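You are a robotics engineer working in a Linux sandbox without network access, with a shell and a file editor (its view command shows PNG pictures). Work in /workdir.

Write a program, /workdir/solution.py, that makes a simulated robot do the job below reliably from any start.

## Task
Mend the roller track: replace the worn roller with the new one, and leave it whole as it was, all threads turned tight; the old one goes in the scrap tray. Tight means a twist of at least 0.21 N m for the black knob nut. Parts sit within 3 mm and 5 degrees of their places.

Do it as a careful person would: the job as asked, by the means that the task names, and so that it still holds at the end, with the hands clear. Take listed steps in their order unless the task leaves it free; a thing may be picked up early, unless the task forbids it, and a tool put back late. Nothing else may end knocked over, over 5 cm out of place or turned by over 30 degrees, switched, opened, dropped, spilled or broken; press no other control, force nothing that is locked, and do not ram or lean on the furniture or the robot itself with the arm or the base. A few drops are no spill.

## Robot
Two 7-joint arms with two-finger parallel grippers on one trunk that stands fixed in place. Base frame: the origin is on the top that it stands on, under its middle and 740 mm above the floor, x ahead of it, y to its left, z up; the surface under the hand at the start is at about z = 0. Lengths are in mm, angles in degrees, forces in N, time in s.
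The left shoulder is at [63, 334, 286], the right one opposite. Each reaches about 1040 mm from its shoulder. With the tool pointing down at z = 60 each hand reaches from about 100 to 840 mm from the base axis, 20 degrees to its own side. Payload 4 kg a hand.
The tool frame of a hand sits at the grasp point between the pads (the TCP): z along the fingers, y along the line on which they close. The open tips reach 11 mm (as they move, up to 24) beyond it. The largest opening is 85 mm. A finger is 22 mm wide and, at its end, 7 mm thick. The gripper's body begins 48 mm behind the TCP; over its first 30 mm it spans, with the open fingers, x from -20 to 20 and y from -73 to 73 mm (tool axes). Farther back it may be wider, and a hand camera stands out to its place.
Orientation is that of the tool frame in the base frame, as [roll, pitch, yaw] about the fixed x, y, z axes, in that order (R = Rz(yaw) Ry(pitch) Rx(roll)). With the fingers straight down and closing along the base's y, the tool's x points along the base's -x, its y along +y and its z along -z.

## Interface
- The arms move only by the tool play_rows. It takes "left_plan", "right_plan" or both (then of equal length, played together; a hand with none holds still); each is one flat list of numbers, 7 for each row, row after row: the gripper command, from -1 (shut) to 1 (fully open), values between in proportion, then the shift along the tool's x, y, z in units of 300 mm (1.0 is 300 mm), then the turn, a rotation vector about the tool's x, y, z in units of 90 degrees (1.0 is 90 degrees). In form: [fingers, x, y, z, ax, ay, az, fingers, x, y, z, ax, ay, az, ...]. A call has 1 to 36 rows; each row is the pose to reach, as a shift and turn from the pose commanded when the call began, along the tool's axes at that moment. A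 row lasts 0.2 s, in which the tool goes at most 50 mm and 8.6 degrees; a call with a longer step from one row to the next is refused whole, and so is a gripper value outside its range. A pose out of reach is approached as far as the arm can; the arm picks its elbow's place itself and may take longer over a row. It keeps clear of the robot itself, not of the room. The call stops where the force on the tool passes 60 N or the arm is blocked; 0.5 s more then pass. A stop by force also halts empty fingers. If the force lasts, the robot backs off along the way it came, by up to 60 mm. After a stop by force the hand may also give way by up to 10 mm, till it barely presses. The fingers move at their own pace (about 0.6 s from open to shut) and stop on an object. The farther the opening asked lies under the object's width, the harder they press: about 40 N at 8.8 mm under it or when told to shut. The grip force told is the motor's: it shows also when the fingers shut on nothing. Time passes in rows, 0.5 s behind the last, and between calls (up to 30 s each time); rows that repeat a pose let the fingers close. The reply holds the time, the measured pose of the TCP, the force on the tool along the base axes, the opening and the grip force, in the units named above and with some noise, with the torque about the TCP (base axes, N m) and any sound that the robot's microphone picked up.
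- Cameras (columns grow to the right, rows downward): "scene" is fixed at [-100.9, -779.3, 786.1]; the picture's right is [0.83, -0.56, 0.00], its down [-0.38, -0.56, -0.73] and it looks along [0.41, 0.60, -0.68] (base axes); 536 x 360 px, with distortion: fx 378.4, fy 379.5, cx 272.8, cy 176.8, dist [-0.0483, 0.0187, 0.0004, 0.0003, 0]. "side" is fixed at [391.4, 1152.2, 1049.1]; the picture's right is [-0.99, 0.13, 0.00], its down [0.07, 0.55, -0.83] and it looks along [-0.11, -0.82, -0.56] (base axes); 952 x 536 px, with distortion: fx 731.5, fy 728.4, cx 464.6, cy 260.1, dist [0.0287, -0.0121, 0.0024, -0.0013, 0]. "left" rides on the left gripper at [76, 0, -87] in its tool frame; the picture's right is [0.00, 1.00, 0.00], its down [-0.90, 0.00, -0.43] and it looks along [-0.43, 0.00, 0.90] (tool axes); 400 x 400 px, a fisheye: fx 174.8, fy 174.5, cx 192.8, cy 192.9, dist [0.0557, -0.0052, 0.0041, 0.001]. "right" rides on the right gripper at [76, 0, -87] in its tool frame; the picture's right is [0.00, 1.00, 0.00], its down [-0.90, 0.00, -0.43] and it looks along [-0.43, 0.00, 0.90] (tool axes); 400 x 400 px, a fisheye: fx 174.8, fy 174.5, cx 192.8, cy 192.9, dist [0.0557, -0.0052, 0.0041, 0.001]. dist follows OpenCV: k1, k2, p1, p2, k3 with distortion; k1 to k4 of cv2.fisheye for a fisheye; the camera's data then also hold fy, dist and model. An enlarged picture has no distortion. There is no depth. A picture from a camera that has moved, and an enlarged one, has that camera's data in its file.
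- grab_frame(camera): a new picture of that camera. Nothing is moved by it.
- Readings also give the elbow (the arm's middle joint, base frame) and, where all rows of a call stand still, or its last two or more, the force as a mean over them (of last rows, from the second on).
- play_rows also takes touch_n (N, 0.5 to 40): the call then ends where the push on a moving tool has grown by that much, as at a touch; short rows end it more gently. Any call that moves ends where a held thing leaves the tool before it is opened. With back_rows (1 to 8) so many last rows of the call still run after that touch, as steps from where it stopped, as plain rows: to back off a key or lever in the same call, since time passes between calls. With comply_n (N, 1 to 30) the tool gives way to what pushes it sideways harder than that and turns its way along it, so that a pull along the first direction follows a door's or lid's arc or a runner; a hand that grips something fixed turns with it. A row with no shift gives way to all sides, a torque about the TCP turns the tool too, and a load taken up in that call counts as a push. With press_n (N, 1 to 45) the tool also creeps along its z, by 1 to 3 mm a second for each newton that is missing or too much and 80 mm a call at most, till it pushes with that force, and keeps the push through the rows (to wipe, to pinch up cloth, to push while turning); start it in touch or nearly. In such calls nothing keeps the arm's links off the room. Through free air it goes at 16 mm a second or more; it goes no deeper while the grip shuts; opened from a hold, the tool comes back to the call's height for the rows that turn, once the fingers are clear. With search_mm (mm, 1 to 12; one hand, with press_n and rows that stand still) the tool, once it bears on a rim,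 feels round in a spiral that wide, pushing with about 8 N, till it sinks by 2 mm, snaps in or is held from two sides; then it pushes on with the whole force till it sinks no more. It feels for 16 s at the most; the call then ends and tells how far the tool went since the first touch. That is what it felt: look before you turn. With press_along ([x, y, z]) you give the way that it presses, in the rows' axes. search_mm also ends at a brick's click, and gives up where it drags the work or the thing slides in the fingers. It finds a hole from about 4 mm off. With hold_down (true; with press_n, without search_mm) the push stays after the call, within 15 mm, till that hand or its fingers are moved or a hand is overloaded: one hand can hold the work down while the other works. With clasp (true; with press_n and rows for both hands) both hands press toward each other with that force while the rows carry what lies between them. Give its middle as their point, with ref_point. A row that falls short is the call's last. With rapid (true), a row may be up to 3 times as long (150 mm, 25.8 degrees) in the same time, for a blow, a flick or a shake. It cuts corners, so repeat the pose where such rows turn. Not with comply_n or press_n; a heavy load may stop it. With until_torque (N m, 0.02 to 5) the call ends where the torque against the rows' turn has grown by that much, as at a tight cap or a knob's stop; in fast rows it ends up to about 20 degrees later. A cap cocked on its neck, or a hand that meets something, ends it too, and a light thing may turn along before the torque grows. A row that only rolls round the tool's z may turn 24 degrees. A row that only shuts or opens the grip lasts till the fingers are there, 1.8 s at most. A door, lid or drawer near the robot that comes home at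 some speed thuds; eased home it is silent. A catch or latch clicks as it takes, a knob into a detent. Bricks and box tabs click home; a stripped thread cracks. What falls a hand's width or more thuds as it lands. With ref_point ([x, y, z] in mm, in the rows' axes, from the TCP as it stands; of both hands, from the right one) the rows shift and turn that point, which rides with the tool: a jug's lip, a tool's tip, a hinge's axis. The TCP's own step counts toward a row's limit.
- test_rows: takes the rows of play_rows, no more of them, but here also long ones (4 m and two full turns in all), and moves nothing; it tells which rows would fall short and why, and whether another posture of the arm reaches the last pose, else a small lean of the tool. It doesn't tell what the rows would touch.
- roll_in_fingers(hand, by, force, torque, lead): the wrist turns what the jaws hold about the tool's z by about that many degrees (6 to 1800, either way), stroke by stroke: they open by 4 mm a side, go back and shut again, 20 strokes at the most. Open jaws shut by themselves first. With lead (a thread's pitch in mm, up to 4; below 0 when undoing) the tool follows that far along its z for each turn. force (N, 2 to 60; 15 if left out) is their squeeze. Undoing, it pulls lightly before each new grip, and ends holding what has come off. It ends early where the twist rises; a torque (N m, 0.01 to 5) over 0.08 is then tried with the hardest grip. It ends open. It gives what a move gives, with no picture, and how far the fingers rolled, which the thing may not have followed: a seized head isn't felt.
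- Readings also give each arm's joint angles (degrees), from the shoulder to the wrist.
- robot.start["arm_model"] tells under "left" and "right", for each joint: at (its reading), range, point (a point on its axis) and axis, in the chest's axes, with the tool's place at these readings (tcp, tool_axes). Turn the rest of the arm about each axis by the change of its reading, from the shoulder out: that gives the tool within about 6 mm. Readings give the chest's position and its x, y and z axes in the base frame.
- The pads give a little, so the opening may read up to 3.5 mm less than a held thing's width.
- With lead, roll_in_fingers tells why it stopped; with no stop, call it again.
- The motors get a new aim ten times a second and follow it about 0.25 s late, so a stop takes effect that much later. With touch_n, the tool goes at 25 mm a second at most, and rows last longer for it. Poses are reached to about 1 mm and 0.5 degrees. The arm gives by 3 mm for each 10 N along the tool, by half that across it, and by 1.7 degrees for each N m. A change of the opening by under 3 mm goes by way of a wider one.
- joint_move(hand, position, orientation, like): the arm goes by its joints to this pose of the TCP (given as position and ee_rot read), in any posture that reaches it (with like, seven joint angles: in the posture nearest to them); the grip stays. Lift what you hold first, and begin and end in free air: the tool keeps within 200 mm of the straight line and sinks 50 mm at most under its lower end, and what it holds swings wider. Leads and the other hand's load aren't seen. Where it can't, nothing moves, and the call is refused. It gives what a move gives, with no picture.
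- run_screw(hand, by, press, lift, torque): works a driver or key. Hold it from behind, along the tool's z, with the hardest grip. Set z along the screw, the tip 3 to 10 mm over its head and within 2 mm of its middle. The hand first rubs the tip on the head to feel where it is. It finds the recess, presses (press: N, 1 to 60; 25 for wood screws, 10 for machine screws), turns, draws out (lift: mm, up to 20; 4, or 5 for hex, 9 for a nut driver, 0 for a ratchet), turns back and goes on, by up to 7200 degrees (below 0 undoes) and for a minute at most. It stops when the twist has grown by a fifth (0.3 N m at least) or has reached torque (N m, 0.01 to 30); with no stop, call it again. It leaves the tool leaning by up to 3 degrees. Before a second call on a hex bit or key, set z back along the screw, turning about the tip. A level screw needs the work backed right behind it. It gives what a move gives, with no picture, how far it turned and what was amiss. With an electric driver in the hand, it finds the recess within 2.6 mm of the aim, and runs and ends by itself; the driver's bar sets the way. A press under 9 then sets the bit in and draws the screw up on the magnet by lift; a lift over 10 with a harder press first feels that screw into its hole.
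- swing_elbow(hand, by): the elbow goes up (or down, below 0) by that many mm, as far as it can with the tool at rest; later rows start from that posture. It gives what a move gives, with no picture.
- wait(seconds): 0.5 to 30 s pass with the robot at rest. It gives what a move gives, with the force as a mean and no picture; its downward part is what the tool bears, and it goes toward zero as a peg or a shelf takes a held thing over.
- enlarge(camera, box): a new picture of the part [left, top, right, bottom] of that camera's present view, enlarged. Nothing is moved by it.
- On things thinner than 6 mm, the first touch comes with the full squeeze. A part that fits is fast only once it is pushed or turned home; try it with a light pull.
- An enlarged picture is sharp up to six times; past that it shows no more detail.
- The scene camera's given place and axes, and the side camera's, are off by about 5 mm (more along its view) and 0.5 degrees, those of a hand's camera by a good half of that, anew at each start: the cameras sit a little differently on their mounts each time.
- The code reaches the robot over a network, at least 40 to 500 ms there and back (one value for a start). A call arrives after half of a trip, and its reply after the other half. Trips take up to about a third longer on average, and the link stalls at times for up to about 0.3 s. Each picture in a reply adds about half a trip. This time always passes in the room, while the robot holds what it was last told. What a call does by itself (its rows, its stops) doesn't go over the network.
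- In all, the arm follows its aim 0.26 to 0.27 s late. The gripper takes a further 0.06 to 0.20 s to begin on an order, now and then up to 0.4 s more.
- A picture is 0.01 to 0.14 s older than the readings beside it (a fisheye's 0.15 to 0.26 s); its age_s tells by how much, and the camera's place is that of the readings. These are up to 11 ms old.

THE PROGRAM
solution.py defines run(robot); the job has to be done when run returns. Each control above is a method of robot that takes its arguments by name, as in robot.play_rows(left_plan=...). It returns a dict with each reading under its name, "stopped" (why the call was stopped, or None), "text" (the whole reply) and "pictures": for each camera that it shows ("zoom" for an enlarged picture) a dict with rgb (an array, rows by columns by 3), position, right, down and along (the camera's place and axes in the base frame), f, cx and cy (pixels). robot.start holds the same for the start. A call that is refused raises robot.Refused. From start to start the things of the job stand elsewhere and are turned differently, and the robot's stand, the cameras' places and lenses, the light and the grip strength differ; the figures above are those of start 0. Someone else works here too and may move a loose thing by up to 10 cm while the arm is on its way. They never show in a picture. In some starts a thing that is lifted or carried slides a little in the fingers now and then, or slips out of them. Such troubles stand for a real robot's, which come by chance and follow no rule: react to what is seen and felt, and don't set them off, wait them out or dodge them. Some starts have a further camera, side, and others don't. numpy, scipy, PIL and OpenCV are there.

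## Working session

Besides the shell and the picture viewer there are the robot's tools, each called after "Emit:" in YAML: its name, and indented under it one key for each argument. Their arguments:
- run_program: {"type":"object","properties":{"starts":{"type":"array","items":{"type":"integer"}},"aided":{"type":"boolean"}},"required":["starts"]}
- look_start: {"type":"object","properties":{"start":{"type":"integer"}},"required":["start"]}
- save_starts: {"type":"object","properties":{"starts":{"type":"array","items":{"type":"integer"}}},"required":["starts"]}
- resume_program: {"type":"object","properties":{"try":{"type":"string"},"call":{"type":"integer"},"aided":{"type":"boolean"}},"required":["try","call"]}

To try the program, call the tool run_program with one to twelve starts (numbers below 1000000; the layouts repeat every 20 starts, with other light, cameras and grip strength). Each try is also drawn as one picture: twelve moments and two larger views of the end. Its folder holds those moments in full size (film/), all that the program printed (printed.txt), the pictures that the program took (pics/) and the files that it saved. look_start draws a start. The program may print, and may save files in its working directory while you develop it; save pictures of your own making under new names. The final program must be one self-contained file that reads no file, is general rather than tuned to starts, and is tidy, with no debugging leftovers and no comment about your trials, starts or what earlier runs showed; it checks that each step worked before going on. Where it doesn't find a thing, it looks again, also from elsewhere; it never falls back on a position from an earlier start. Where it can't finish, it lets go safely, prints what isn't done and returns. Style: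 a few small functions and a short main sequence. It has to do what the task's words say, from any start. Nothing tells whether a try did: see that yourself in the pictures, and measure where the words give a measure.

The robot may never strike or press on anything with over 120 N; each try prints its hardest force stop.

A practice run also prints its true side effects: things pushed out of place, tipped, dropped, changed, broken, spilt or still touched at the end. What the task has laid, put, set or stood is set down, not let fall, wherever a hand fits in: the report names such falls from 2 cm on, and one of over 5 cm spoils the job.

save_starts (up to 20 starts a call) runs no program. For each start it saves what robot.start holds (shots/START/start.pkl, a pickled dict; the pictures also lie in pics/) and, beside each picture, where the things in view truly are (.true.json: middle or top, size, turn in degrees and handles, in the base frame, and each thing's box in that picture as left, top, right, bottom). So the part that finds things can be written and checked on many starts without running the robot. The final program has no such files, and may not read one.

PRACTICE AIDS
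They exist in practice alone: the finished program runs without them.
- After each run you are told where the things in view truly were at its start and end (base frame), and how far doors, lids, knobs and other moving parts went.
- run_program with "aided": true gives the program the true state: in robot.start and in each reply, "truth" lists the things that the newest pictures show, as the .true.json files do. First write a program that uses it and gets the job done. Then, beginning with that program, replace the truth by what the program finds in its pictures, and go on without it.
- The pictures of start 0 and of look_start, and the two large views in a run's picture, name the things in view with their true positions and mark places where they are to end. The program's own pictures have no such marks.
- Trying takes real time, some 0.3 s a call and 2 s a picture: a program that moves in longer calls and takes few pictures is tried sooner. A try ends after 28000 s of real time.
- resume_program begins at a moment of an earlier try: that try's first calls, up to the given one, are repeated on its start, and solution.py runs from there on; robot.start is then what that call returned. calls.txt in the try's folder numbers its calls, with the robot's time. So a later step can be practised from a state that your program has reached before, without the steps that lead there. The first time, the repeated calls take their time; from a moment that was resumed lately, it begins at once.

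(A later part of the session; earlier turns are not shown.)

```bash
cd /workdir && cat dev/src/e_job.py dev/src/z_debug.py
```

```text
# ---------------------------------------------------------------- handling the parts

CARRY_Z = 100.0         # the height of a carried part's middle: just above the knobs
TRAVEL_Z = 320.0        # the height at which the empty hand goes across: above the leaflet
TIGHT = 0.36            # N m; safely above the 0.21 asked for


@dataclass(eq=False)
class Part:
    name: str
    kind: Kind
    home: np.ndarray = None     # its place in the track
    pose: np.ndarray = None     # where it was last seen or put
    seated: bool = False        # whether it is in its place; for a knob, on its stud
    turns: float = 0.0          # how many degrees a knob is unscrewed


def grip(kind, heading=0.0, lean=0.0, offset=0.0):
    """The tool's pose in a part's frame: the camera toward heading, the wrist leaning that way."""
    slant = np.sin(np.radians(lean))
    tips = frame((offset - 10 * slant, 0, 11 * abs(slant) - kind.depth), pitch=lean)
    return frame(yaw=heading) @ tips @ frame((0, 0, 23.5)) @ DOWN


def holds_for(kind):
    """Ways to hold a part, with what each costs: upright and in the middle is best."""
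    if kind is KNOB:
        ways = itertools.product((0,), (0, 15, 25, 32), (0,))
    elif kind is RAIL:
        ways = itertools.product((0, 180), (0, 15, 25, 32, 37), (0, 50, 100, 145))
    else:
        ways = itertools.product((0,), (0, 12, 20, -12), (0,))
    return [(6 * abs(lean) + 4 * offset, grip(kind, heading, lean, offset)) for heading, lean, offset in ways]


def alike(kind, pose):
    """Poses in which a part looks the same as in this one, with what each costs. A rail keeps its way round."""
    if kind is KNOB:
        return [(0, pose @ frame(yaw=yaw)) for yaw in range(0, 360, 30)]
    if kind is RAIL:
        return [(0, pose)]
    return [(10 * abs(roll), pose @ frame(yaw=yaw, roll=roll)) for yaw in (0, 180) for roll in (0, -20, 20)]


def balls(kind, hold):
    """Balls in the tool's frame that fill the hand and the part in it."""
    length, width, _ = kind.size
    spine = np.outer(np.linspace(-1, 1, length // 20), ((length - width) / 2, 0, 0))
    return np.vstack([HAND, np.c_[apply(inverse(hold), spine), np.full(len(spine), width / 2)]])


def above(pose, hold):
    """The tool's pose at carrying height over a part's pose."""
    return raised(pose, max(CARRY_Z - pose[2, 3], 12)) @ hold


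def effort(source, target):
    return distance(source, target) + abs(wrap(yaw_of(source) - yaw_of(target)))


class Bench:
    """The working arm, and what it knows of the things on the table."""

    def __init__(self, arm, track):
        self.arm, self.track, self.room, self.parts = arm, track, None, []
        self.held, self.hold, self.mishaps, self.dice = None, None, [], np.random.default_rng(0)
        self.troubles = (Unfinished, arm.robot.Refused)

    # ---- getting about

    def route(self, start, goal, shape=HAND, heights=(0, 180, 300)):
        """A way for the hand that is in reach and keeps clear of things, or None."""
        def allowed(poses):
            return self.arm.comfortable(poses).all() and self.room.clear(poses, shape, 8).all()

        ways = itertools.product(heights, (0, 1, 2), ((0, 1), (0, 0.2), (0.4, 0.6), (0.8, 1)))
        return next(filter(None, (self.arm.arch(start, goal, *way, allowed) for way in ways)), None)

    def way_to(self, goal):
        return self.route(self.arm.aim, goal) or self.arm.arch(self.arm.aim, goal, 300)

    def approach(self, pose, *legs):
        """Takes the hand, if empty, high over a pose. Gives whether it can go down to it and on along the legs."""
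        if not self.held:
            self.arm.travel(self.arm.lifted(pose, TRAVEL_Z))
        return self.arm.reaches(self.way_to(raised(pose, 30)) + [pose], *legs)

    def viewpoint(self, along, across, turn=0.0, z=TRAVEL_Z):
        """An upright pose over a point given in the track's frame, drawn into the arm's easy reach."""
        offset = (apply(self.track, (along, across, 0)) - self.arm.shoulder)[:2]
        offset *= np.clip(np.linalg.norm(offset), 215, 590) / np.linalg.norm(offset)
        position = np.r_[self.arm.shoulder[:2] + offset, z]
        return frame(position, self.arm.azimuth(position) + turn) @ DOWN

    def view_from(self, *spot):
        self.arm.travel(self.viewpoint(*spot))
        return self.arm.look()

    # ---- looking

    def calibrate(self, z):
        """Finds the track exactly, and with it how the hand's camera really sits. Gives the slots, worn one first."""
        views = [self.view_from(0, -15)]
        self.track = find_track(views, self.track)
        for turn in (-90, 90, 0):
            self.arm.glide(self.arm.arch(self.arm.aim, self.viewpoint(0, -15, turn, z), 0))
            views.append(self.arm.look())
        track, correction, support = fit(views, TRACK, self.track, (20, 20, 0.3, 0, 0, 5), (4, 4, 4, 0.4, 0.4, 0.4))
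        slots = [track @ frame((x, 0, ROLLER_Z - RAIL_Z), 90) for x in SLOTS]
        blues = [share_of(blue, views, apply(slot, np.linspace((-45, 0, 12), (45, 0, 12), 20))) for slot in slots]
        if support < 0.5 or not min(blues) < 0.35 < 0.5 < sorted(blues)[1]:
            return None
        self.track, self.arm.correction = track, correction
        return [slots[k] for k in np.argsort(blues)]

    def survey(self, wide=False):
        """Looks over the table, from nearby or also from farther out, and maps what stands on it."""
        spots = [(-270, -40), (0, -20), (270, -40)]
        if wide:
            spots += [(420, -120, -70), (120, 40, 80), (-120, 40, -80), (-420, -120, 70)]
        if apply(inverse(self.track), self.arm.aim[:3, 3])[0] > 0:
            spots.reverse()
        self.room = Room([self.view_from(*spot) for spot in spots], self.track)

    def locate(self, part, views, least=SURE):
        others = [other.pose for other in self.parts if other.kind is part.kind and other is not part]
        return self.room.locate(part.kind, part.pose, others, views, least)

    def find(self, part):
        """Finds a loose thing in the last survey's pictures, or else in a wider survey's."""
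        pose = self.locate(part, self.room.views, 0.45)
        if pose is None:
            self.survey(wide=True)
            pose = self.locate(part, self.room.views)
        if pose is None:
            raise Unfinished(f"the {part.name} was not found")
        part.seated = part.home is not None and distance(pose, part.home) < (9 if part.kind is KNOB else 3)
        part.pose = part.home if part.seated else pose

    def measure(self, kind, guess, spread, within):
        """Fits a thing in a new picture from where the hand is. Gives its pose, or None if it is not near guess."""
        pose, _, support = fit([self.arm.look()], kind, guess, spread)
        return pose if support > SURE and distance(pose, guess) < within else None

    # ---- planning

    def free_spots(self, kind, source, hold):
        """Some poses on the bare table for a part held in this way, with what each costs."""
        spots, shape = grid_at(kind.size[2] / 2)[::3, ::3].reshape(-1, 3), balls(kind, hold)
        spots = spots[(apply(inverse(self.track), spots)[:, 1] < RAIL_Y + 10) & (self.room.height(spots, 16) < 0)]
        for yaw in range(0, 360, 45 if kind is KNOB else 90):
            poses = np.tile(frame(yaw=yaw_of(self.track) + yaw), (len(spots), 1, 1))
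            poses[:, :3, 3] = spots
            poses = poses[self.arm.comfortable(poses @ hold)]
            room = sum(self.room.clear(poses @ hold, shape, margin).astype(int) for margin in (8, 22, 40))
            reach = np.linalg.norm(poses[:, :2, 3] - self.arm.shoulder[:2], axis=1)
            fees = np.array([np.inf, 450, 120, 0])[room] + 2 * np.maximum(abs(reach - 400) - 140, 0)
            costs = fees + np.linalg.norm(poses[:, :3, 3] - source[:3, 3], axis=1)
            for _ in range(6):
                if np.isfinite(costs).any():
                    best = np.argmin(costs)
                    yield fees[best], poses[best]
                    costs[np.linalg.norm(poses[:, :3, 3] - poses[best, :3, 3], axis=1) < 70] = np.inf

    def fits(self, pose):
        """Whether the arm can take this pose at a part, with the hand's body clear of the tall things about."""
        return self.arm.comfortable([pose, raised(pose, 30)]).all() and self.room.clear([raised(pose, 25)], HAND[4:], 0)

    def awkwardness(self, pose):
        """What a pose of the hand costs: for a twisted wrist, a finger by the track's wall, a past failure."""
        twisted = abs(wrap(yaw_of(pose) - self.arm.azimuth(pose[:3, 3])))
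        cramped = pose[2, 3] < 40 and TRACK_TOP in self.room.height(apply(pose, [(0, -26, 20), (0, 26, 20)]), 14)
        failures = sum(np.linalg.norm((pose - mishap)[:2] @ (40, 0, -60, 1)) < 25 for mishap in self.mishaps)
        return twisted / 2 + 1000 * cramped + 400 * failures + self.dice.uniform(0, 40 * len(self.mishaps))

    def reckon(self, priced, hold):
        """Those of a part's poses that the hand can take with this hold, with their full costs."""
        return [(cost + self.awkwardness(pose @ hold), pose) for cost, pose in priced if self.fits(pose @ hold)]

    def choose(self, part, place=None):
        """The plainest way to take a part to a place or a free spot: its pose as gripped, the hold and the target."""
        arm, kind, options = self.arm, part.kind, []
        for cost, hold in [(0, self.hold)] if self.held else holds_for(kind):
            sources = [(0, arm.aim @ inverse(hold))] if self.held else self.reckon(alike(kind, part.pose), hold)
            if sources:
                targets = self.free_spots(kind, part.pose, hold) if place is None else alike(kind, place)
                options += [(cost + extra + fee + effort(source, target), source, hold, target)
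                            for fee, target in self.reckon(targets, hold) for extra, source in sources]
        options.sort(key=lambda option: option[0])
        for heights in ((0,), (180, 300)):
            routes = ((option, self.route(above(*option[1:3]), above(option[3], option[2]), balls(kind, option[2]),
                                          heights)) for option in options)
            for (_, source, hold, target), poses in itertools.islice(filter(lambda entry: entry[1], routes), 30):
                if self.approach(source @ hold, poses + [target @ hold]):
                    return source, hold, target
        raise Unfinished(f"there is no way to move the {part.name}")

    # ---- picking up and setting down

    def check_grip(self, part):
        if not self.arm.holds(part.kind):
            part.seated = False
            raise Unfinished(f"the {part.name} is not in the fingers")

    def grasp(self, part, pick):
        """Goes down onto a part and shuts the fingers on it."""
        self.arm.opening = part.kind.size[1] + 10
        self.arm.feel(pick, force=6)
        if distance(self.arm.pose, pick) < 3.5:
            self.arm.fingers(SHUT)
        self.check_grip(part)

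    def lift(self, part, hold):
        start = self.arm.aim
        if not (self.arm.feel(above(start @ inverse(hold), hold), force=20) and self.arm.holds(part.kind)):
            if self.arm.holds(part.kind):
                self.arm.feel(start, force=20)
            raise Unfinished(f"the {part.name} did not come up")
        self.held, self.hold, part.seated = part, hold, False

    def pick_up(self, part, place=None):
        """Grips and lifts a part in a way that suits where it is to go. Gives its pose there."""
        source, hold, target = self.choose(part, place)
        self.arm.glide(self.way_to(above(source, hold)))
        if not (part.kind is WORN and part.seated):             # it hardly shows against the track's frame
            seen = self.locate(part, [self.arm.look()])
            if seen is None or distance(seen, part.pose) > 25:
                part.seated = False
                raise Unfinished(f"the {part.name} is no longer where it was")
            source, part.pose = seen @ inverse(part.pose) @ source, seen
            self.arm.move(above(source, hold))
        self.grasp(part, source @ hold)
        if part.kind in (RAIL, ROLLER) and self.measure(part.kind, source, HELD, within=6) is None:
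            part.seated = False
            raise Unfinished(f"the {part.name} is not gripped where it should be")
        self.lift(part, hold)
        return target

    def carry(self, target):
        arm, goal = self.arm, above(target, self.hold)
        arm.glide(self.route(arm.aim, goal, balls(self.held.kind, self.hold)) or arm.arch(arm.aim, goal, 0))

    def lower(self, target, snug):
        """Lowers the held part till it rests, feeling for the hole if it is to fit. Gives whether it got down."""
        arm, goal = self.arm, target @ self.hold
        arm.move(above(target, self.hold))
        arm.feel(raised(goal, -5), force=4, step=3)
        for searches in range(3):
            self.check_grip(self.held)
            if (arm.pose - goal)[2, 3] < (4 if snug else 12):       # the part may have slid down in the fingers
                return True
            if snug and searches < 2:
                arm.feel_for_hole()
        arm.feel(above(target, self.hold), force=20)
        return False

    def allow_for_slide(self, least):
        """Looks how the held part lies in the fingers, and goes by that if it is off by more than least."""
        kind, expected = self.held.kind, self.arm.pose @ inverse(self.hold)
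        seen = self.measure(kind, expected, (3, 3, 3, 0, 0, 0) if kind is KNOB else HELD, within=25)
        if seen is not None and np.linalg.norm(vector_of(inverse(expected) @ seen)) > least:
            self.hold = inverse(seen) @ self.arm.pose

    def deliver(self, target, snug=False):
        """Carries the held part to target and sets it down."""
        part = self.held
        self.carry(target)
        for least in (2, 0):
            self.check_grip(part)
            if snug:
                self.allow_for_slide(least)
            if self.lower(target, snug):
                self.let_go()
                part.pose = levelled(target)
                return
        raise Unfinished(f"the {part.name} does not go down into its place")

    def lay_aside(self):
        self.deliver(self.choose(self.held)[2])

    def let_go(self):
        if self.held:
            self.held.pose, self.held = levelled(self.arm.pose @ inverse(self.hold)), None
        self.arm.fingers(OPEN)
        self.arm.follow(self.arm.way(self.arm.aim, raised(self.arm.aim, max(125 - self.arm.aim[2, 3], 0)), step=20))

    def recover(self):
        """Sets down whatever is in the hand, on a free spot or else right below, and takes the hand up."""
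        for left in (3, 2, 1, 0):
            self.mishaps.append(self.arm.pose)
            if not (self.held and self.arm.holds(self.held.kind)):
                break
            with suppress(*self.troubles):
                if left:
                    return self.lay_aside()
                self.arm.feel(raised(self.arm.aim, 20 - self.arm.aim[2, 3]), force=4, step=3)
        self.let_go()

    # ---- turning the knobs

    def round_stud(self, knob, lean, angles):
        """Poses of the hand on a knob at its present height, turned by these angles from facing outward."""
        centre = knob.home[:3, 3] + (0, 0, np.clip(knob.turns / 360, 0, THREAD))
        return [frame(centre) @ grip(KNOB, self.arm.azimuth(centre) + angle, lean) for angle in angles]

    def take_hold(self, knob, side):
        """Grips a knob at one side of a stroke, with the least lean that leaves room. Gives lean and half stroke."""
        for lean in (0, 10, 15, 20, 25, 30, 35):
            angles = np.arange(-140, 141, 10)
            awkward = angles[~self.arm.comfortable(self.round_stud(knob, lean, angles))]
            half = min([*(abs(awkward) - 10), 70 if lean else 140])
            stroke = self.round_stud(knob, lean, np.linspace(side * half, -side * half, 15))
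            if half >= 60 and self.approach(stroke[0], stroke):
                self.arm.glide(self.way_to(raised(stroke[0], CARRY_Z - KNOB_Z)))
                self.grasp(knob, stroke[0])
                return lean, half
        raise Unfinished(f"the {knob.name} is out of reach")

    def regrip(self, knob, lean, angle):
        """Opens the fingers at the end of a stroke and grips the knob again at its beginning."""
        back = self.round_stud(knob, lean, [angle, *steps(angle, -angle, 8.4 if lean else 23.5), -angle, -angle])
        self.arm.follow([self.arm.aim, *back], [OPEN] * len(back) + [SHUT])
        self.check_grip(knob)

    def unscrew(self, knob):
        """Turns a knob, stroke by stroke, till a light pull lifts it."""
        lean, half = self.take_hold(knob, -1)
        while knob.turns < 2 * 360 * THREAD:
            stroke = self.round_stud(knob, lean, steps(-half, half, 8.4 if lean else 23.5))
            pulled = self.arm.follow(stroke + [raised(stroke[-1], 5)] * 2)
            knob.turns += 2 * half
            if pulled and (self.arm.aim - self.arm.pose)[2, 3] < 2 and self.arm.holds(KNOB):
                knob.turns = 360 * THREAD
                return self.lift(knob, grip(KNOB, lean=lean))
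            self.regrip(knob, lean, half)
        raise Unfinished(f"the {knob.name} does not come off")

    def run_down(self, knob):
        """Turns a knob down: swiftly while it runs free, in small steps once it resists. Gives whether it is tight."""
        arm, centre, twists = self.arm, knob.home[:3, 3], []
        lean, half = self.take_hold(knob, 1)
        while knob.turns > -720:
            if twists or not arm.follow(self.round_stud(knob, lean, steps(half, -half, 8.4)), until_torque=0.3):
                for angle in steps(wrap(yaw_of(arm.aim) - arm.azimuth(centre)), -half, 5):
                    arm.follow(self.round_stud(knob, lean, [angle]))
                    twists.append(arm.twist(centre))
                    if sum(twists[-3:]) > 3 * TIGHT or sum(twists[-24:]) > 24 * TIGHT / 3:      # or the fingers slip
                        knob.turns -= half - angle
                        return True
                twists = twists if np.mean(twists[-6:]) > 0.08 else []
            knob.turns -= 2 * half
            self.regrip(knob, lean, -half)
        return False

    # ---- the steps of the job

    def take_off(self, part):
        """Moves a knob or a rail from the track to a free spot on the table."""
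        if part.kind is KNOB and part.seated:
            self.unscrew(part)
            self.lay_aside()
        elif part.pose[2, 3] > 12:
            self.deliver(self.pick_up(part))

    def scrap(self, worn, tray):
        """Lays the worn roller in the tray, and checks that the tray is still round it."""
        self.find(tray)
        if inside(worn.pose, tray.pose):
            return
        spot = inverse(tray.pose) @ self.pick_up(worn, tray.pose)
        self.carry(tray.pose @ spot)
        seen = self.locate(tray, [self.arm.look()], 0.45)
        if seen is not None and distance(seen, tray.pose) > 8:
            tray.pose = seen
        self.deliver(tray.pose @ spot)
        if not inside(worn.pose, self.locate(tray, [self.arm.look()])):
            raise Unfinished(f"the {worn.name} is not in the tray")

    def put_in(self, part):
        """Seats a rail or the new roller in the track, and checks that it lies there."""
        if not part.seated:
            self.deliver(self.pick_up(part, part.home), snug=True)
            if self.measure(part.kind, part.home, LYING, within=3) is None:
                raise Unfinished(f"the {part.name} is not seen in its place")
            part.seated = True

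    def screw_on(self, knob):
        """Sets a knob on its stud and tightens it. If it jams early or never grips, it comes off again."""
        if not knob.seated:
            self.deliver(self.pick_up(knob, raised(knob.home, THREAD)), snug=True)
            knob.seated = True
        tight = self.run_down(knob)
        self.let_go()
        if not tight or knob.turns > 360:
            self.take_off(knob)
            raise Unfinished(f"the {knob.name} does not run down its thread")

    def do(self, step, part, *more):
        """Does a step after a new look at the table, and starts it over if it goes wrong."""
        self.mishaps = []
        for tries in range(8):
            try:
                self.survey(wide=tries > 1)
                if not part.seated:
                    self.find(part)
                return step(part, *more)
            except self.troubles as trouble:
                print(f"Trouble: {trouble}.")
                self.recover()
        raise Unfinished("a step went wrong again and again")


# ---------------------------------------------------------------- the job

def share_of(colour, views, points):
    """How much of these points shows in a colour, over all pictures that see them."""
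    shares = [colour(view.sample(pixels[None]))[0][seen] for view in views for pixels, seen in [view.project(points)]]
    return np.concatenate([*shares, [0.5]]).mean()


def inside(pose, tray):
    return tray is not None and (abs(apply(inverse(tray), pose[:3, 3])) < (70, 45, 12)).all()


def find_track(views, known=None):
    """The track's rough pose, with its y away from the robot; the one known so far if the pictures show none."""
    for pose in candidates(views, TRACK, RAIL_Z + 4)[:1]:
        return raised(pose, -4) @ frame(yaw=0 if pose[:2, 1] @ pose[:2, 3] > 0 else 180)
    return known


def set_up(robot):
    """Finds the track, parks the arm that is farther from it and gives the other one's bench."""
    arms = [Arm(robot, side) for side in ("left", "right")]
    track = find_track([View(picture) for picture in robot.start["pictures"].values()])
    for arm in arms:
        if track is None:
            arm.travel(frame((330, 0.7 * arm.shoulder[1], 420)) @ DOWN)
            track = find_track([arm.look(), View(robot.grab_frame(camera="scene")["pictures"]["scene"])])
    if track is None:
        raise Unfinished("the track was not found")
    arm, idle = sorted(arms, key=lambda arm: abs(arm.shoulder[1] - track[1, 3]))
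    side = np.sign(idle.shoulder[1])
    idle.travel(frame((160, 680 * side, 400), 75 * side) @ DOWN)
    bench = Bench(arm, track)
    arm.travel(bench.viewpoint(0, -15, z=380))
    return bench


def list_steps(bench):
    """Takes stock of the track's parts. Gives the steps of the job: what each does, how, and to what."""
    slots = bench.calibrate(150) or bench.calibrate(190) or bench.calibrate(230)
    if not slots:
        raise Unfinished("the rails and the worn roller could not be made out")
    sides = (("near", -RAIL_Y), ("far", RAIL_Y))
    knobs = [Part(f"{name} knob", KNOB, bench.track @ frame((0, y, KNOB_Z - RAIL_Z))) for name, y in sides]
    rails = [Part(f"{name} rail", RAIL, bench.track @ frame((0, y, 0))) for name, y in sides]
    worn = Part("worn roller", WORN, slots[0])
    bench.parts = [*knobs, *rails, worn, *(Part("roller", ROLLER, slot) for slot in slots[1:])]
    for part in bench.parts:
        part.pose, part.seated = part.home, True
    new, tray = Part("new roller", ROLLER, slots[0]), Part("scrap tray", TRAY)
    bench.survey()
    bench.find(new)
    bench.find(tray)
    return [*((bench.take_off, part) for part in knobs + rails),
            (bench.scrap, worn, tray),
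            *((bench.put_in, part) for part in [new, *rails[::-1]]),
            *((bench.screw_on, knob) for knob in knobs[::-1])]


def run(robot):
    todo = None
    try:
        bench = set_up(robot)
        todo = list_steps(bench)
        while todo:
            bench.do(*todo[0])
            todo.pop(0)
        bench.arm.move(bench.arm.lifted(bench.arm.aim, 250))
    except (Unfinished, robot.Refused) as trouble:
        left = [f"{step.__name__.replace('_', ' ')} the {part.name}" for step, part, *_ in todo or ()]
        print(f"Stopped, as {trouble}. Not done: {'the whole job' if todo is None else ', '.join(left) or 'nothing'}.")

# ======================= DEV ONLY =======================
import pickle, functools, traceback, builtins
np.set_printoptions(precision=1, suppress=True, linewidth=200)
_S = dict(n=0, arm=None, truth=None, quiet=0, log=[], short=[])
def _log(*a): _S['log'].append(' '.join(map(str, a)))
def print(*a): _log(_t(), '!!', *a); _S['short'].append(_t() + ' ' + ' '.join(map(str, a))[:150])
def _pp(p): return 'None' if p is None else str(np.r_[p[:3, 3], Rotation.from_matrix(p[:3, :3]).as_euler('ZYX', degrees=True)])
def _t(): return '%6.1f' % (_S['arm'].reading['time_s'] if _S['arm'] else 0)
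def _look(self):
    r = self.robot.grab_frame(camera=self.side); _S['truth'] = r.get('truth'); _S['n'] += 1
    pickle.dump(dict(pic=r['pictures'][self.side], truth=r.get('truth'), corr=self.correction, tool=self.pose, gap=self.read('finger_gap')), open('v%03d.pkl' % _S['n'], 'wb'))
    return View(r['pictures'][self.side], self.correction, self.read('finger_gap'))
Arm.look = _look
_follow = Arm.follow
def _f(self, poses, openings=None, **o):
    _S['arm'] = self
    ok = _follow(self, poses, openings, **o); r = self.reading; n = self.side
    snd = [l for l in r['text'].split('\n') if 'sound' in l or 'hear' in l or 'short' in l or 'reach' in l]
    if o or not ok or snd:
        _log(_t(), '   f', len(poses), list(o), self.coordinates(self.pose), 'lag', (poses[-1] - self.pose)[:3, 3], 'F', r[n + '_contact_force'], 'Tz', r[n + '_ft_torque'][2], 'gap', r[n + '_finger_gap'], r.get(n + '_grasp_force'),
             'J', np.round(r[n + '_joint angles']).astype(int), (r['stopped'] or '')[:130], snd or '')
    return ok
Arm.follow = _f
_names = {id(RAIL): 'guide rail', id(KNOB): 'black knob nut', id(ROLLER): 'roller', id(WORN): 'worn roller', id(TRAY): 'scrap tray'}
def _true(kind, pose):
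    T = [t for t in _S['truth'] or [] if t['name'] == _names.get(id(kind)) and 'centre' in t]
    t = min(T, key=lambda t: np.linalg.norm(t['centre'] - pose[:3, 3])) if T and pose is not None else None
    return t and ('TRUE', t['centre'], t['yaw'], t['tilt'])
_fit = fit
def fit(views, kind, pose, spread, mount_spread=(0,) * 6):
    out = _fit(views, kind, pose, spread, mount_spread)
    if not _S['quiet'] or (_S['quiet'] == 1):
        _log(_t(), '  fit v%03d' % _S['n'], _names.get(id(kind), 'track'), 'guess', _pp(pose), '->', _pp(out[0]), 'sup %.2f' % out[2], _true(kind, out[0]), vector_of(out[1]).round(2).tolist() if any(mount_spread) else '')
    if _S['quiet']: _S['quiet'] += 1
    return out
_locate = Room.locate
def _lc(self, kind, last, *a):
    _S['quiet'] = 1
    try: out = _locate(self, kind, last, *a)
    finally: k, _S['quiet'] = _S['quiet'] - 1, 0
    _log(_t(), '  locate', _names[id(kind)], k, 'fits ->', _pp(out), _true(kind, out))
    return out
Room.locate = _lc
def _trace(cls, name, show=None):
    f = getattr(cls, name)
    @functools.wraps(f)
    def g(self, *a, **k):
        label = a[0].name if a and isinstance(a[0], Part) else ''
        if show is None: _log(_t(), '>', name, label, k or '')
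        out = f(self, *a, **k)
        if show: _log(_t(), ' ', name, label, show(self, a, out))
        return out
    setattr(cls, name, g)
for _n in ('take_off', 'scrap', 'put_in', 'screw_on', 'survey', 'recover'): _trace(Bench, _n)
_trace(Bench, 'choose', lambda s, a, o: 'pick %s place %s target %s' % (s.arm.coordinates(o[0] @ o[1]), s.arm.coordinates(o[2] @ o[1]), _pp(o[2])))
_trace(Bench, 'take_hold', lambda s, a, o: o)
_trace(Bench, 'run_down', lambda s, a, o: (o, round(a[0].turns)))
_trace(Bench, 'lower', lambda s, a, o: o)
_trace(Arm, 'twist', lambda s, a, o: '%.2f' % o)
_trace(Arm, 'take_posture', lambda s, a, o: (s.side, o, s.coordinates(a[0]), s.read('joint angles').round()))
_reaches = Arm.reaches
def _r(self, *legs):
    ok = _reaches(self, *legs)
    if not ok:
        q = [pose for leg in legs for pose in leg[::-(len(leg) * len(legs) // 36 + 1)][::-1]]
        _log('     unreachable', self.coordinates(legs[0][-1]), self.coordinates(q[-1]), len(q), self.robot.test_rows(**self.plan(q, [self.opening] * 36))['text'][:260].replace('\n', ' '))
    return ok
Arm.reaches = _r
_run = run
def run(robot):
    try: _run(robot)
    except Exception: _log(traceback.format_exc()); _S['short'].append(traceback.format_exc()[-400:])
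    open('log.txt', 'w').write('\n'.join(_S['log']) + '\n')
    builtins.print('\n'.join(_S['short'][-6:]), '\nEND', _t(), 'searches', sum('search_mm' in l for l in _S['log']))
```

Emit:
run_program:
  starts: [14,4,13,1,5,6,7,8]
  aided: true

```text
start 14: the program ran to its end; ended at 1079 s after 359 calls; force stops 0; side effects: none; picture: runs/020_start14/film.png
truly, at the start (base frame, mm): roller middle [240.0, -185.0, 36.0], turned -90.0 degrees; roller middle [240.0, -235.0, 36.0], turned -90.0 degrees; roller middle [240.0, -285.0, 36.0], turned -90.0 degrees; roller middle [240.0, -335.0, 36.0], turned -90.0 degrees; roller middle [338.0, -43.0, 28.0], turned -97.0 degrees; roller middle [240.0, -435.0, 36.0], turned -90.0 degrees; guide rail middle [172.0, -310.0, 54.0], turned -90.0 degrees; guide rail middle [308.0, -310.0, 54.0], turned -90.0 degrees; black knob nut middle [172.0, -310.0, 70.0], turned -90.0 degrees; black knob nut middle [308.0, -310.0, 70.0], turned -90.0 degrees; worn roller middle [240.0, -385.0, 36.0], turned -90.0 degrees; scrap tray top [250.0, -610.0, 4.0], turned -90.0 degrees; roller rest middle [338.0, -43.0, 17.0], turned -97.0 degrees; leaflet middle [498.0, -330.0, 133.0], turned -91.0 degrees; scrap tray middle [250.0, -610.0, 18.0], turned -90.0 degrees; signal lamp middle [320.0, 220.0, 45.0], turned -90.0 degrees
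truly, at the end (base frame, mm): roller middle [240.0, -185.0, 36.0], turned -90.0 degrees; roller middle [240.0, -235.0, 36.0], turned -90.0 degrees; roller middle [240.0, -285.0, 36.0], turned -90.0 degrees; roller middle [240.0, -335.0, 36.0], turned -90.0 degrees; roller middle [240.0, -385.0, 36.0], turned -90.0 degrees; roller middle [240.0, -435.0, 36.0], turned -90.0 degrees; guide rail middle [172.0, -310.0, 54.0], turned -90.0 degrees; guide rail middle [308.0, -310.0, 54.0], turned -90.0 degrees; black knob nut middle [172.0, -310.0, 69.0], turned -169.0 degrees; black knob nut middle [308.0, -310.0, 69.0], turned -113.0 degrees; worn roller middle [253.0, -609.0, 18.0], turned -90.0 degrees; scrap tray top [250.0, -610.0, 4.0], turned -90.0 degrees; leaflet middle [498.0, -330.0, 133.0], turned -91.0 degrees; scrap tray middle [250.0, -610.0, 18.0], turned -90.0 degrees; roller rest middle [338.0, -43.0, 17.0], turned -97.0 degrees; yellow cell nest middle [225.0, 842.0, 6.0], turned -90.0 degrees
 
END 1079.4 searches 2

start 4: the program ran to its end; ended at 1129 s after 380 calls; force stops 0; side effects: none; picture: runs/020_start4/film.png
truly, at the start (base frame, mm): roller middle [240.0, -135.0, 36.0], turned -90.0 degrees; roller middle [240.0, -185.0, 36.0], turned -90.0 degrees; roller middle [240.0, -235.0, 36.0], turned -90.0 degrees; roller middle [240.0, -285.0, 36.0], turned -90.0 degrees; roller middle [303.0, 35.0, 28.0], turned -79.0 degrees; roller middle [240.0, -385.0, 36.0], turned -90.0 degrees; guide rail middle [172.0, -260.0, 54.0], turned -90.0 degrees; guide rail middle [308.0, -260.0, 54.0], turned -90.0 degrees; black knob nut middle [172.0, -260.0, 70.0], turned -90.0 degrees; black knob nut middle [308.0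, -260.0, 70.0], turned -90.0 degrees; worn roller middle [240.0, -335.0, 36.0], turned -90.0 degrees; scrap tray top [250.0, -560.0, 4.0], turned -90.0 degrees; leaflet middle [474.0, -287.0, 133.0], turned -92.0 degrees; scrap tray middle [250.0, -560.0, 18.0], turned -90.0 degrees; roller rest middle [303.0, 36.0, 17.0], turned -79.0 degrees; signal lamp middle [320.0, 270.0, 45.0], turned -90.0 degrees
truly, at the end (base frame, mm): roller middle [240.0, -135.0, 36.0], turned -90.0 degrees; roller middle [240.0, -185.0, 36.0], turned -90.0 degrees; roller middle [240.0, -235.0, 36.0], turned -90.0 degrees; roller middle [240.0, -285.0, 36.0], turned -90.0 degrees; roller middle [240.0, -336.0, 36.0], turned -90.0 degrees; roller middle [240.0, -385.0, 36.0], turned -90.0 degrees; guide rail middle [172.0, -261.0, 54.0], turned -90.0 degrees; guide rail middle [309.0, -260.0, 54.0], turned -90.0 degrees; black knob nut middle [172.0, -260.0, 69.0], turned -20.0 degrees; black knob nut middle [308.0, -260.0, 69.0], turned -86.0 degrees; worn roller middle [251.0, -558.0, 18.0], turned -90.0 degrees; scrap tray top [250.0, -560.0, 4.0], turned -90.0 degrees; leaflet middle [474.0, -287.0, 133.0], turned -92.0 degrees; scrap tray middle [250.0, -560.0, 18.0], turned -90.0 degrees; roller rest middle [302.0, 36.0, 17.0], turned -79.0 degrees
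 628.6 Trouble: the far rail is not in the fingers. 
END 1128.9 searches 3

start 13: the program ran to its end; ended at 1070 s after 358 calls; force stops 0; side effects: none; picture: runs/020_start13/film.png
truly, at the start (base frame, mm): roller middle [240.0, -285.0, 36.0], turned -90.0 degrees; roller middle [240.0, -335.0, 36.0], turned -90.0 degrees; roller middle [240.0, -385.0, 36.0], turned -90.0 degrees; roller middle [240.0, -435.0, 36.0], turned -90.0 degrees; roller middle [112.0, -135.0, 28.0], turned -59.0 degrees; roller middle [240.0, -535.0, 36.0], turned -90.0 degrees; guide rail middle [172.0, -410.0, 54.0], turned -90.0 degrees; guide rail middle [308.0, -410.0, 54.0], turned -90.0 degrees; black knob nut middle [172.0, -410.0, 70.0], turned -90.0 degrees; black knob nut middle [308.0, -410.0, 70.0], turned -90.0 degrees; worn roller middle [240.0, -485.0, 36.0], turned -90.0 degrees; scrap tray top [250.0, -710.0, 4.0], turned -90.0 degrees; leaflet middle [492.0, -503.0, 133.0], turned -81.0 degrees; signal lamp middle [320.0, 120.0, 45.0], turned -90.0 degrees; scrap tray middle [250.0, -710.0, 18.0], turned -90.0 degrees; contact head middle [320.0, 170.0, 29.0], turned -90.0 degrees
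truly, at the end (base frame, mm): roller middle [240.0, -285.0, 36.0], turned -90.0 degrees; roller middle [240.0, -335.0, 36.0], turned -90.0 degrees; roller middle [240.0, -385.0, 36.0], turned -90.0 degrees; roller middle [240.0, -435.0, 36.0], turned -90.0 degrees; roller middle [240.0, -485.0, 36.0], turned -90.0 degrees; roller middle [240.0, -535.0, 36.0], turned -90.0 degrees; guide rail middle [172.0, -410.0, 54.0], turned -90.0 degrees; guide rail middle [307.0, -409.0, 54.0], turned -90.0 degrees; black knob nut middle [172.0, -410.0, 69.0], turned -124.0 degrees; black knob nut middle [308.0, -410.0, 69.0], turned -94.0 degrees; worn roller middle [252.0, -709.0, 18.0], turned -90.0 degrees; scrap tray top [250.0, -710.0, 4.0], turned -90.0 degrees; leaflet middle [492.0, -503.0, 133.0], turned -81.0 degrees; roller rest middle [111.0, -135.0, 17.0], turned -59.0 degrees; scrap tray middle [250.0, -710.0, 18.0], turned -90.0 degrees; long sample battery middle [375.0, 747.0, 22.0], turned 0.0 degrees
 
END 1070.3 searches 2

start 1: the program ran to its end; ended at 1182 s after 360 calls; force stops 0; side effects: none; picture: runs/020_start1/film.png
truly, at the start (base frame, mm): roller middle [290.0, -135.0, 36.0], turned -90.0 degrees; roller middle [290.0, -185.0, 36.0], turned -90.0 degrees; roller middle [290.0, -235.0, 36.0], turned -90.0 degrees; roller middle [290.0, -285.0, 36.0], turned -90.0 degrees; roller middle [364.0, 23.0, 28.0], turned -58.0 degrees; roller middle [290.0, -385.0, 36.0], turned -90.0 degrees; guide rail middle [222.0, -260.0, 54.0], turned -90.0 degrees; guide rail middle [358.0, -260.0, 54.0], turned -90.0 degrees; black knob nut middle [222.0, -260.0, 70.0], turned -90.0 degrees; black knob nut middle [358.0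, -260.0, 70.0], turned -90.0 degrees; worn roller middle [290.0, -335.0, 36.0], turned -90.0 degrees; scrap tray top [300.0, -560.0, 4.0], turned -90.0 degrees; leaflet middle [548.0, -326.0, 133.0], turned -83.0 degrees; scrap tray middle [300.0, -560.0, 18.0], turned -90.0 degrees; roller rest middle [363.0, 24.0, 17.0], turned -58.0 degrees
truly, at the end (base frame, mm): roller middle [290.0, -135.0, 36.0], turned -90.0 degrees; roller middle [290.0, -185.0, 36.0], turned -90.0 degrees; roller middle [290.0, -235.0, 36.0], turned -90.0 degrees; roller middle [290.0, -285.0, 36.0], turned -90.0 degrees; roller middle [290.0, -335.0, 36.0], turned -90.0 degrees; roller middle [290.0, -385.0, 36.0], turned -90.0 degrees; guide rail middle [222.0, -260.0, 54.0], turned -90.0 degrees; guide rail middle [357.0, -260.0, 54.0], turned -90.0 degrees; black knob nut middle [222.0, -260.0, 69.0], turned -17.0 degrees; black knob nut middle [358.0, -260.0, 69.0], turned -120.0 degrees; worn roller middle [302.0, -558.0, 18.0], turned -90.0 degrees; scrap tray top [300.0, -560.0, 4.0], turned -90.0 degrees; leaflet middle [548.0, -326.0, 133.0], turned -83.0 degrees; scrap tray middle [300.0, -560.0, 18.0], turned -90.0 degrees; roller rest middle [363.0, 24.0, 17.0], turned -58.0 degrees
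 
END 1182.3 searches 1

start 5: the program ran to its end; ended at 1061 s after 352 calls; force stops 0; side effects: none; picture: runs/020_start5/film.png
truly, at the start (base frame, mm): roller middle [290.0, -185.0, 36.0], turned -90.0 degrees; roller middle [290.0, -235.0, 36.0], turned -90.0 degrees; roller middle [290.0, -285.0, 36.0], turned -90.0 degrees; roller middle [290.0, -335.0, 36.0], turned -90.0 degrees; roller middle [317.0, -32.0, 28.0], turned -57.0 degrees; roller middle [290.0, -435.0, 36.0], turned -90.0 degrees; guide rail middle [222.0, -310.0, 54.0], turned -90.0 degrees; guide rail middle [358.0, -310.0, 54.0], turned -90.0 degrees; black knob nut middle [222.0, -310.0, 70.0], turned -90.0 degrees; black knob nut middle [358.0, -310.0, 70.0], turned -90.0 degrees; worn roller middle [290.0, -385.0, 36.0], turned -90.0 degrees; scrap tray top [300.0, -610.0, 4.0], turned -90.0 degrees; leaflet middle [604.0, -433.0, 133.0], turned -93.0 degrees; scrap tray middle [300.0, -610.0, 18.0], turned -90.0 degrees; roller rest middle [317.0, -31.0, 17.0], turned -57.0 degrees; signal lamp middle [370.0, 220.0, 45.0], turned -90.0 degrees
truly, at the end (base frame, mm): roller middle [290.0, -185.0, 36.0], turned -90.0 degrees; roller middle [290.0, -235.0, 36.0], turned -90.0 degrees; roller middle [290.0, -285.0, 36.0], turned -90.0 degrees; roller middle [290.0, -335.0, 36.0], turned -90.0 degrees; roller middle [290.0, -385.0, 36.0], turned -90.0 degrees; roller middle [290.0, -435.0, 36.0], turned -90.0 degrees; guide rail middle [222.0, -310.0, 54.0], turned -90.0 degrees; guide rail middle [358.0, -310.0, 54.0], turned -90.0 degrees; black knob nut middle [222.0, -310.0, 69.0], turned 10.0 degrees; black knob nut middle [358.0, -310.0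, 69.0], turned -78.0 degrees; worn roller middle [299.0, -611.0, 18.0], turned -90.0 degrees; scrap tray top [300.0, -610.0, 4.0], turned -90.0 degrees; roller rest middle [317.0, -31.0, 17.0], turned -57.0 degrees; scrap tray middle [300.0, -610.0, 18.0], turned -90.0 degrees; leaflet middle [604.0, -433.0, 133.0], turned -93.0 degrees; yellow cell nest middle [275.0, 842.0, 6.0], turned -90.0 degrees
 
END 1060.6 searches 0

start 6: the program ran to its end; ended at 939 s after 313 calls; force stops 0; side effects: none; picture: runs/020_start6/film.png
truly, at the start (base frame, mm): roller middle [290.0, 115.0, 36.0], turned -90.0 degrees; roller middle [290.0, 65.0, 36.0], turned -90.0 degrees; roller middle [290.0, 15.0, 36.0], turned -90.0 degrees; roller middle [290.0, -35.0, 36.0], turned -90.0 degrees; roller middle [206.0, 275.0, 28.0], turned -72.0 degrees; roller middle [290.0, -135.0, 36.0], turned -90.0 degrees; guide rail middle [222.0, -10.0, 54.0], turned -90.0 degrees; guide rail middle [358.0, -10.0, 54.0], turned -90.0 degrees; black knob nut middle [222.0, -10.0, 70.0], turned -90.0 degrees; black knob nut middle [358.0, -10.0, 70.0], turned -90.0 degrees; worn roller middle [290.0, -85.0, 36.0], turned -90.0 degrees; scrap tray top [300.0, -310.0, 4.0], turned -90.0 degrees; leaflet middle [501.0, 21.0, 133.0], turned -90.0 degrees; scrap tray middle [300.0, -310.0, 18.0], turned -90.0 degrees; signal lamp middle [370.0, 520.0, 45.0], turned -90.0 degrees; roller rest middle [206.0, 276.0, 17.0], turned -72.0 degrees
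truly, at the end (base frame, mm): roller middle [290.0, 115.0, 36.0], turned -90.0 degrees; roller middle [290.0, 65.0, 36.0], turned -90.0 degrees; roller middle [290.0, 15.0, 36.0], turned -90.0 degrees; roller middle [290.0, -35.0, 36.0], turned -90.0 degrees; roller middle [290.0, -85.0, 36.0], turned -90.0 degrees; roller middle [290.0, -135.0, 36.0], turned -90.0 degrees; guide rail middle [222.0, -10.0, 54.0], turned -90.0 degrees; guide rail middle [358.0, -9.0, 54.0], turned -90.0 degrees; black knob nut middle [222.0, -10.0, 69.0], turned -106.0 degrees; black knob nut middle [358.0, -10.0, 69.0], turned -64.0 degrees; worn roller middle [301.0, -309.0, 18.0], turned -90.0 degrees; scrap tray top [300.0, -310.0, 4.0], turned -90.0 degrees; leaflet middle [501.0, 21.0, 133.0], turned -90.0 degrees; roller rest middle [206.0, 275.0, 17.0], turned -72.0 degrees; scrap tray middle [300.0, -310.0, 18.0], turned -90.0 degrees; thumb nut middle [225.0, 595.0, 8.0], turned -90.0 degrees
 
END  939.0 searches 1

start 7: the program ran to its end; ended at 1124 s after 357 calls; force stops 0; side effects: none; picture: runs/020_start7/film.png
truly, at the start (base frame, mm): roller middle [240.0, -85.0, 36.0], turned -90.0 degrees; roller middle [240.0, -135.0, 36.0], turned -90.0 degrees; roller middle [240.0, -185.0, 36.0], turned -90.0 degrees; roller middle [240.0, -235.0, 36.0], turned -90.0 degrees; roller middle [159.0, 27.0, 28.0], turned -77.0 degrees; roller middle [240.0, -335.0, 36.0], turned -90.0 degrees; guide rail middle [172.0, -210.0, 54.0], turned -90.0 degrees; guide rail middle [308.0, -210.0, 54.0], turned -90.0 degrees; black knob nut middle [172.0, -210.0, 70.0], turned -90.0 degrees; black knob nut middle [308.0, -210.0, 70.0], turned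 -90.0 degrees; worn roller middle [240.0, -285.0, 36.0], turned -90.0 degrees; scrap tray top [250.0, -510.0, 4.0], turned -90.0 degrees; leaflet middle [476.0, -104.0, 133.0], turned -80.0 degrees; scrap tray middle [250.0, -510.0, 18.0], turned -90.0 degrees
truly, at the end (base frame, mm): roller middle [240.0, -85.0, 36.0], turned -90.0 degrees; roller middle [240.0, -135.0, 36.0], turned -90.0 degrees; roller middle [240.0, -185.0, 36.0], turned -90.0 degrees; roller middle [240.0, -235.0, 36.0], turned -90.0 degrees; roller middle [239.0, -285.0, 36.0], turned -91.0 degrees; roller middle [240.0, -335.0, 36.0], turned -90.0 degrees; guide rail middle [171.0, -210.0, 54.0], turned -90.0 degrees; guide rail middle [308.0, -210.0, 54.0], turned -90.0 degrees; black knob nut middle [172.0, -210.0, 69.0], turned -39.0 degrees; black knob nut middle [308.0, -210.0, 69.0], turned -105.0 degrees; worn roller middle [250.0, -512.0, 18.0], turned -89.0 degrees; scrap tray top [250.0, -510.0, 4.0], turned -90.0 degrees; roller rest middle [159.0, 27.0, 17.0], turned -77.0 degrees; leaflet middle [476.0, -104.0, 133.0], turned -80.0 degrees; scrap tray middle [250.0, -510.0, 18.0], turned -90.0 degrees
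 
END 1123.5 searches 3

start 8: the program ran to its end; ended at 1104 s after 356 calls; force stops 0; side effects: none; picture: runs/020_start8/film.png
truly, at the start (base frame, mm): roller middle [240.0, -85.0, 36.0], turned -90.0 degrees; roller middle [240.0, -135.0, 36.0], turned -90.0 degrees; roller middle [240.0, -185.0, 36.0], turned -90.0 degrees; roller middle [240.0, -235.0, 36.0], turned -90.0 degrees; roller middle [177.0, 21.0, 28.0], turned -78.0 degrees; roller middle [240.0, -335.0, 36.0], turned -90.0 degrees; guide rail middle [172.0, -210.0, 54.0], turned -90.0 degrees; guide rail middle [308.0, -210.0, 54.0], turned -90.0 degrees; black knob nut middle [172.0, -210.0, 70.0], turned -90.0 degrees; black knob nut middle [308.0, -210.0, 70.0], turned -90.0 degrees; worn roller middle [240.0, -285.0, 36.0], turned -90.0 degrees; scrap tray top [250.0, -510.0, 4.0], turned -90.0 degrees; leaflet middle [517.0, -290.0, 133.0], turned -78.0 degrees; scrap tray middle [250.0, -510.0, 18.0], turned -90.0 degrees
truly, at the end (base frame, mm): roller middle [240.0, -85.0, 36.0], turned -90.0 degrees; roller middle [240.0, -135.0, 36.0], turned -90.0 degrees; roller middle [240.0, -185.0, 36.0], turned -90.0 degrees; roller middle [240.0, -235.0, 36.0], turned -90.0 degrees; roller middle [240.0, -284.0, 36.0], turned -90.0 degrees; roller middle [240.0, -335.0, 36.0], turned -90.0 degrees; guide rail middle [171.0, -210.0, 54.0], turned -90.0 degrees; guide rail middle [308.0, -211.0, 54.0], turned -90.0 degrees; black knob nut middle [172.0, -210.0, 69.0], turned 56.0 degrees; black knob nut middle [308.0, -210.0, 69.0], turned -32.0 degrees; worn roller middle [252.0, -513.0, 18.0], turned -90.0 degrees; scrap tray top [250.0, -510.0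, 4.0], turned -90.0 degrees; roller rest middle [176.0, 21.0, 17.0], turned -78.0 degrees; leaflet middle [517.0, -290.0, 133.0], turned -78.0 degrees; scrap tray middle [250.0, -510.0, 18.0], turned -90.0 degrees
 
END 1104.0 searches 3
```

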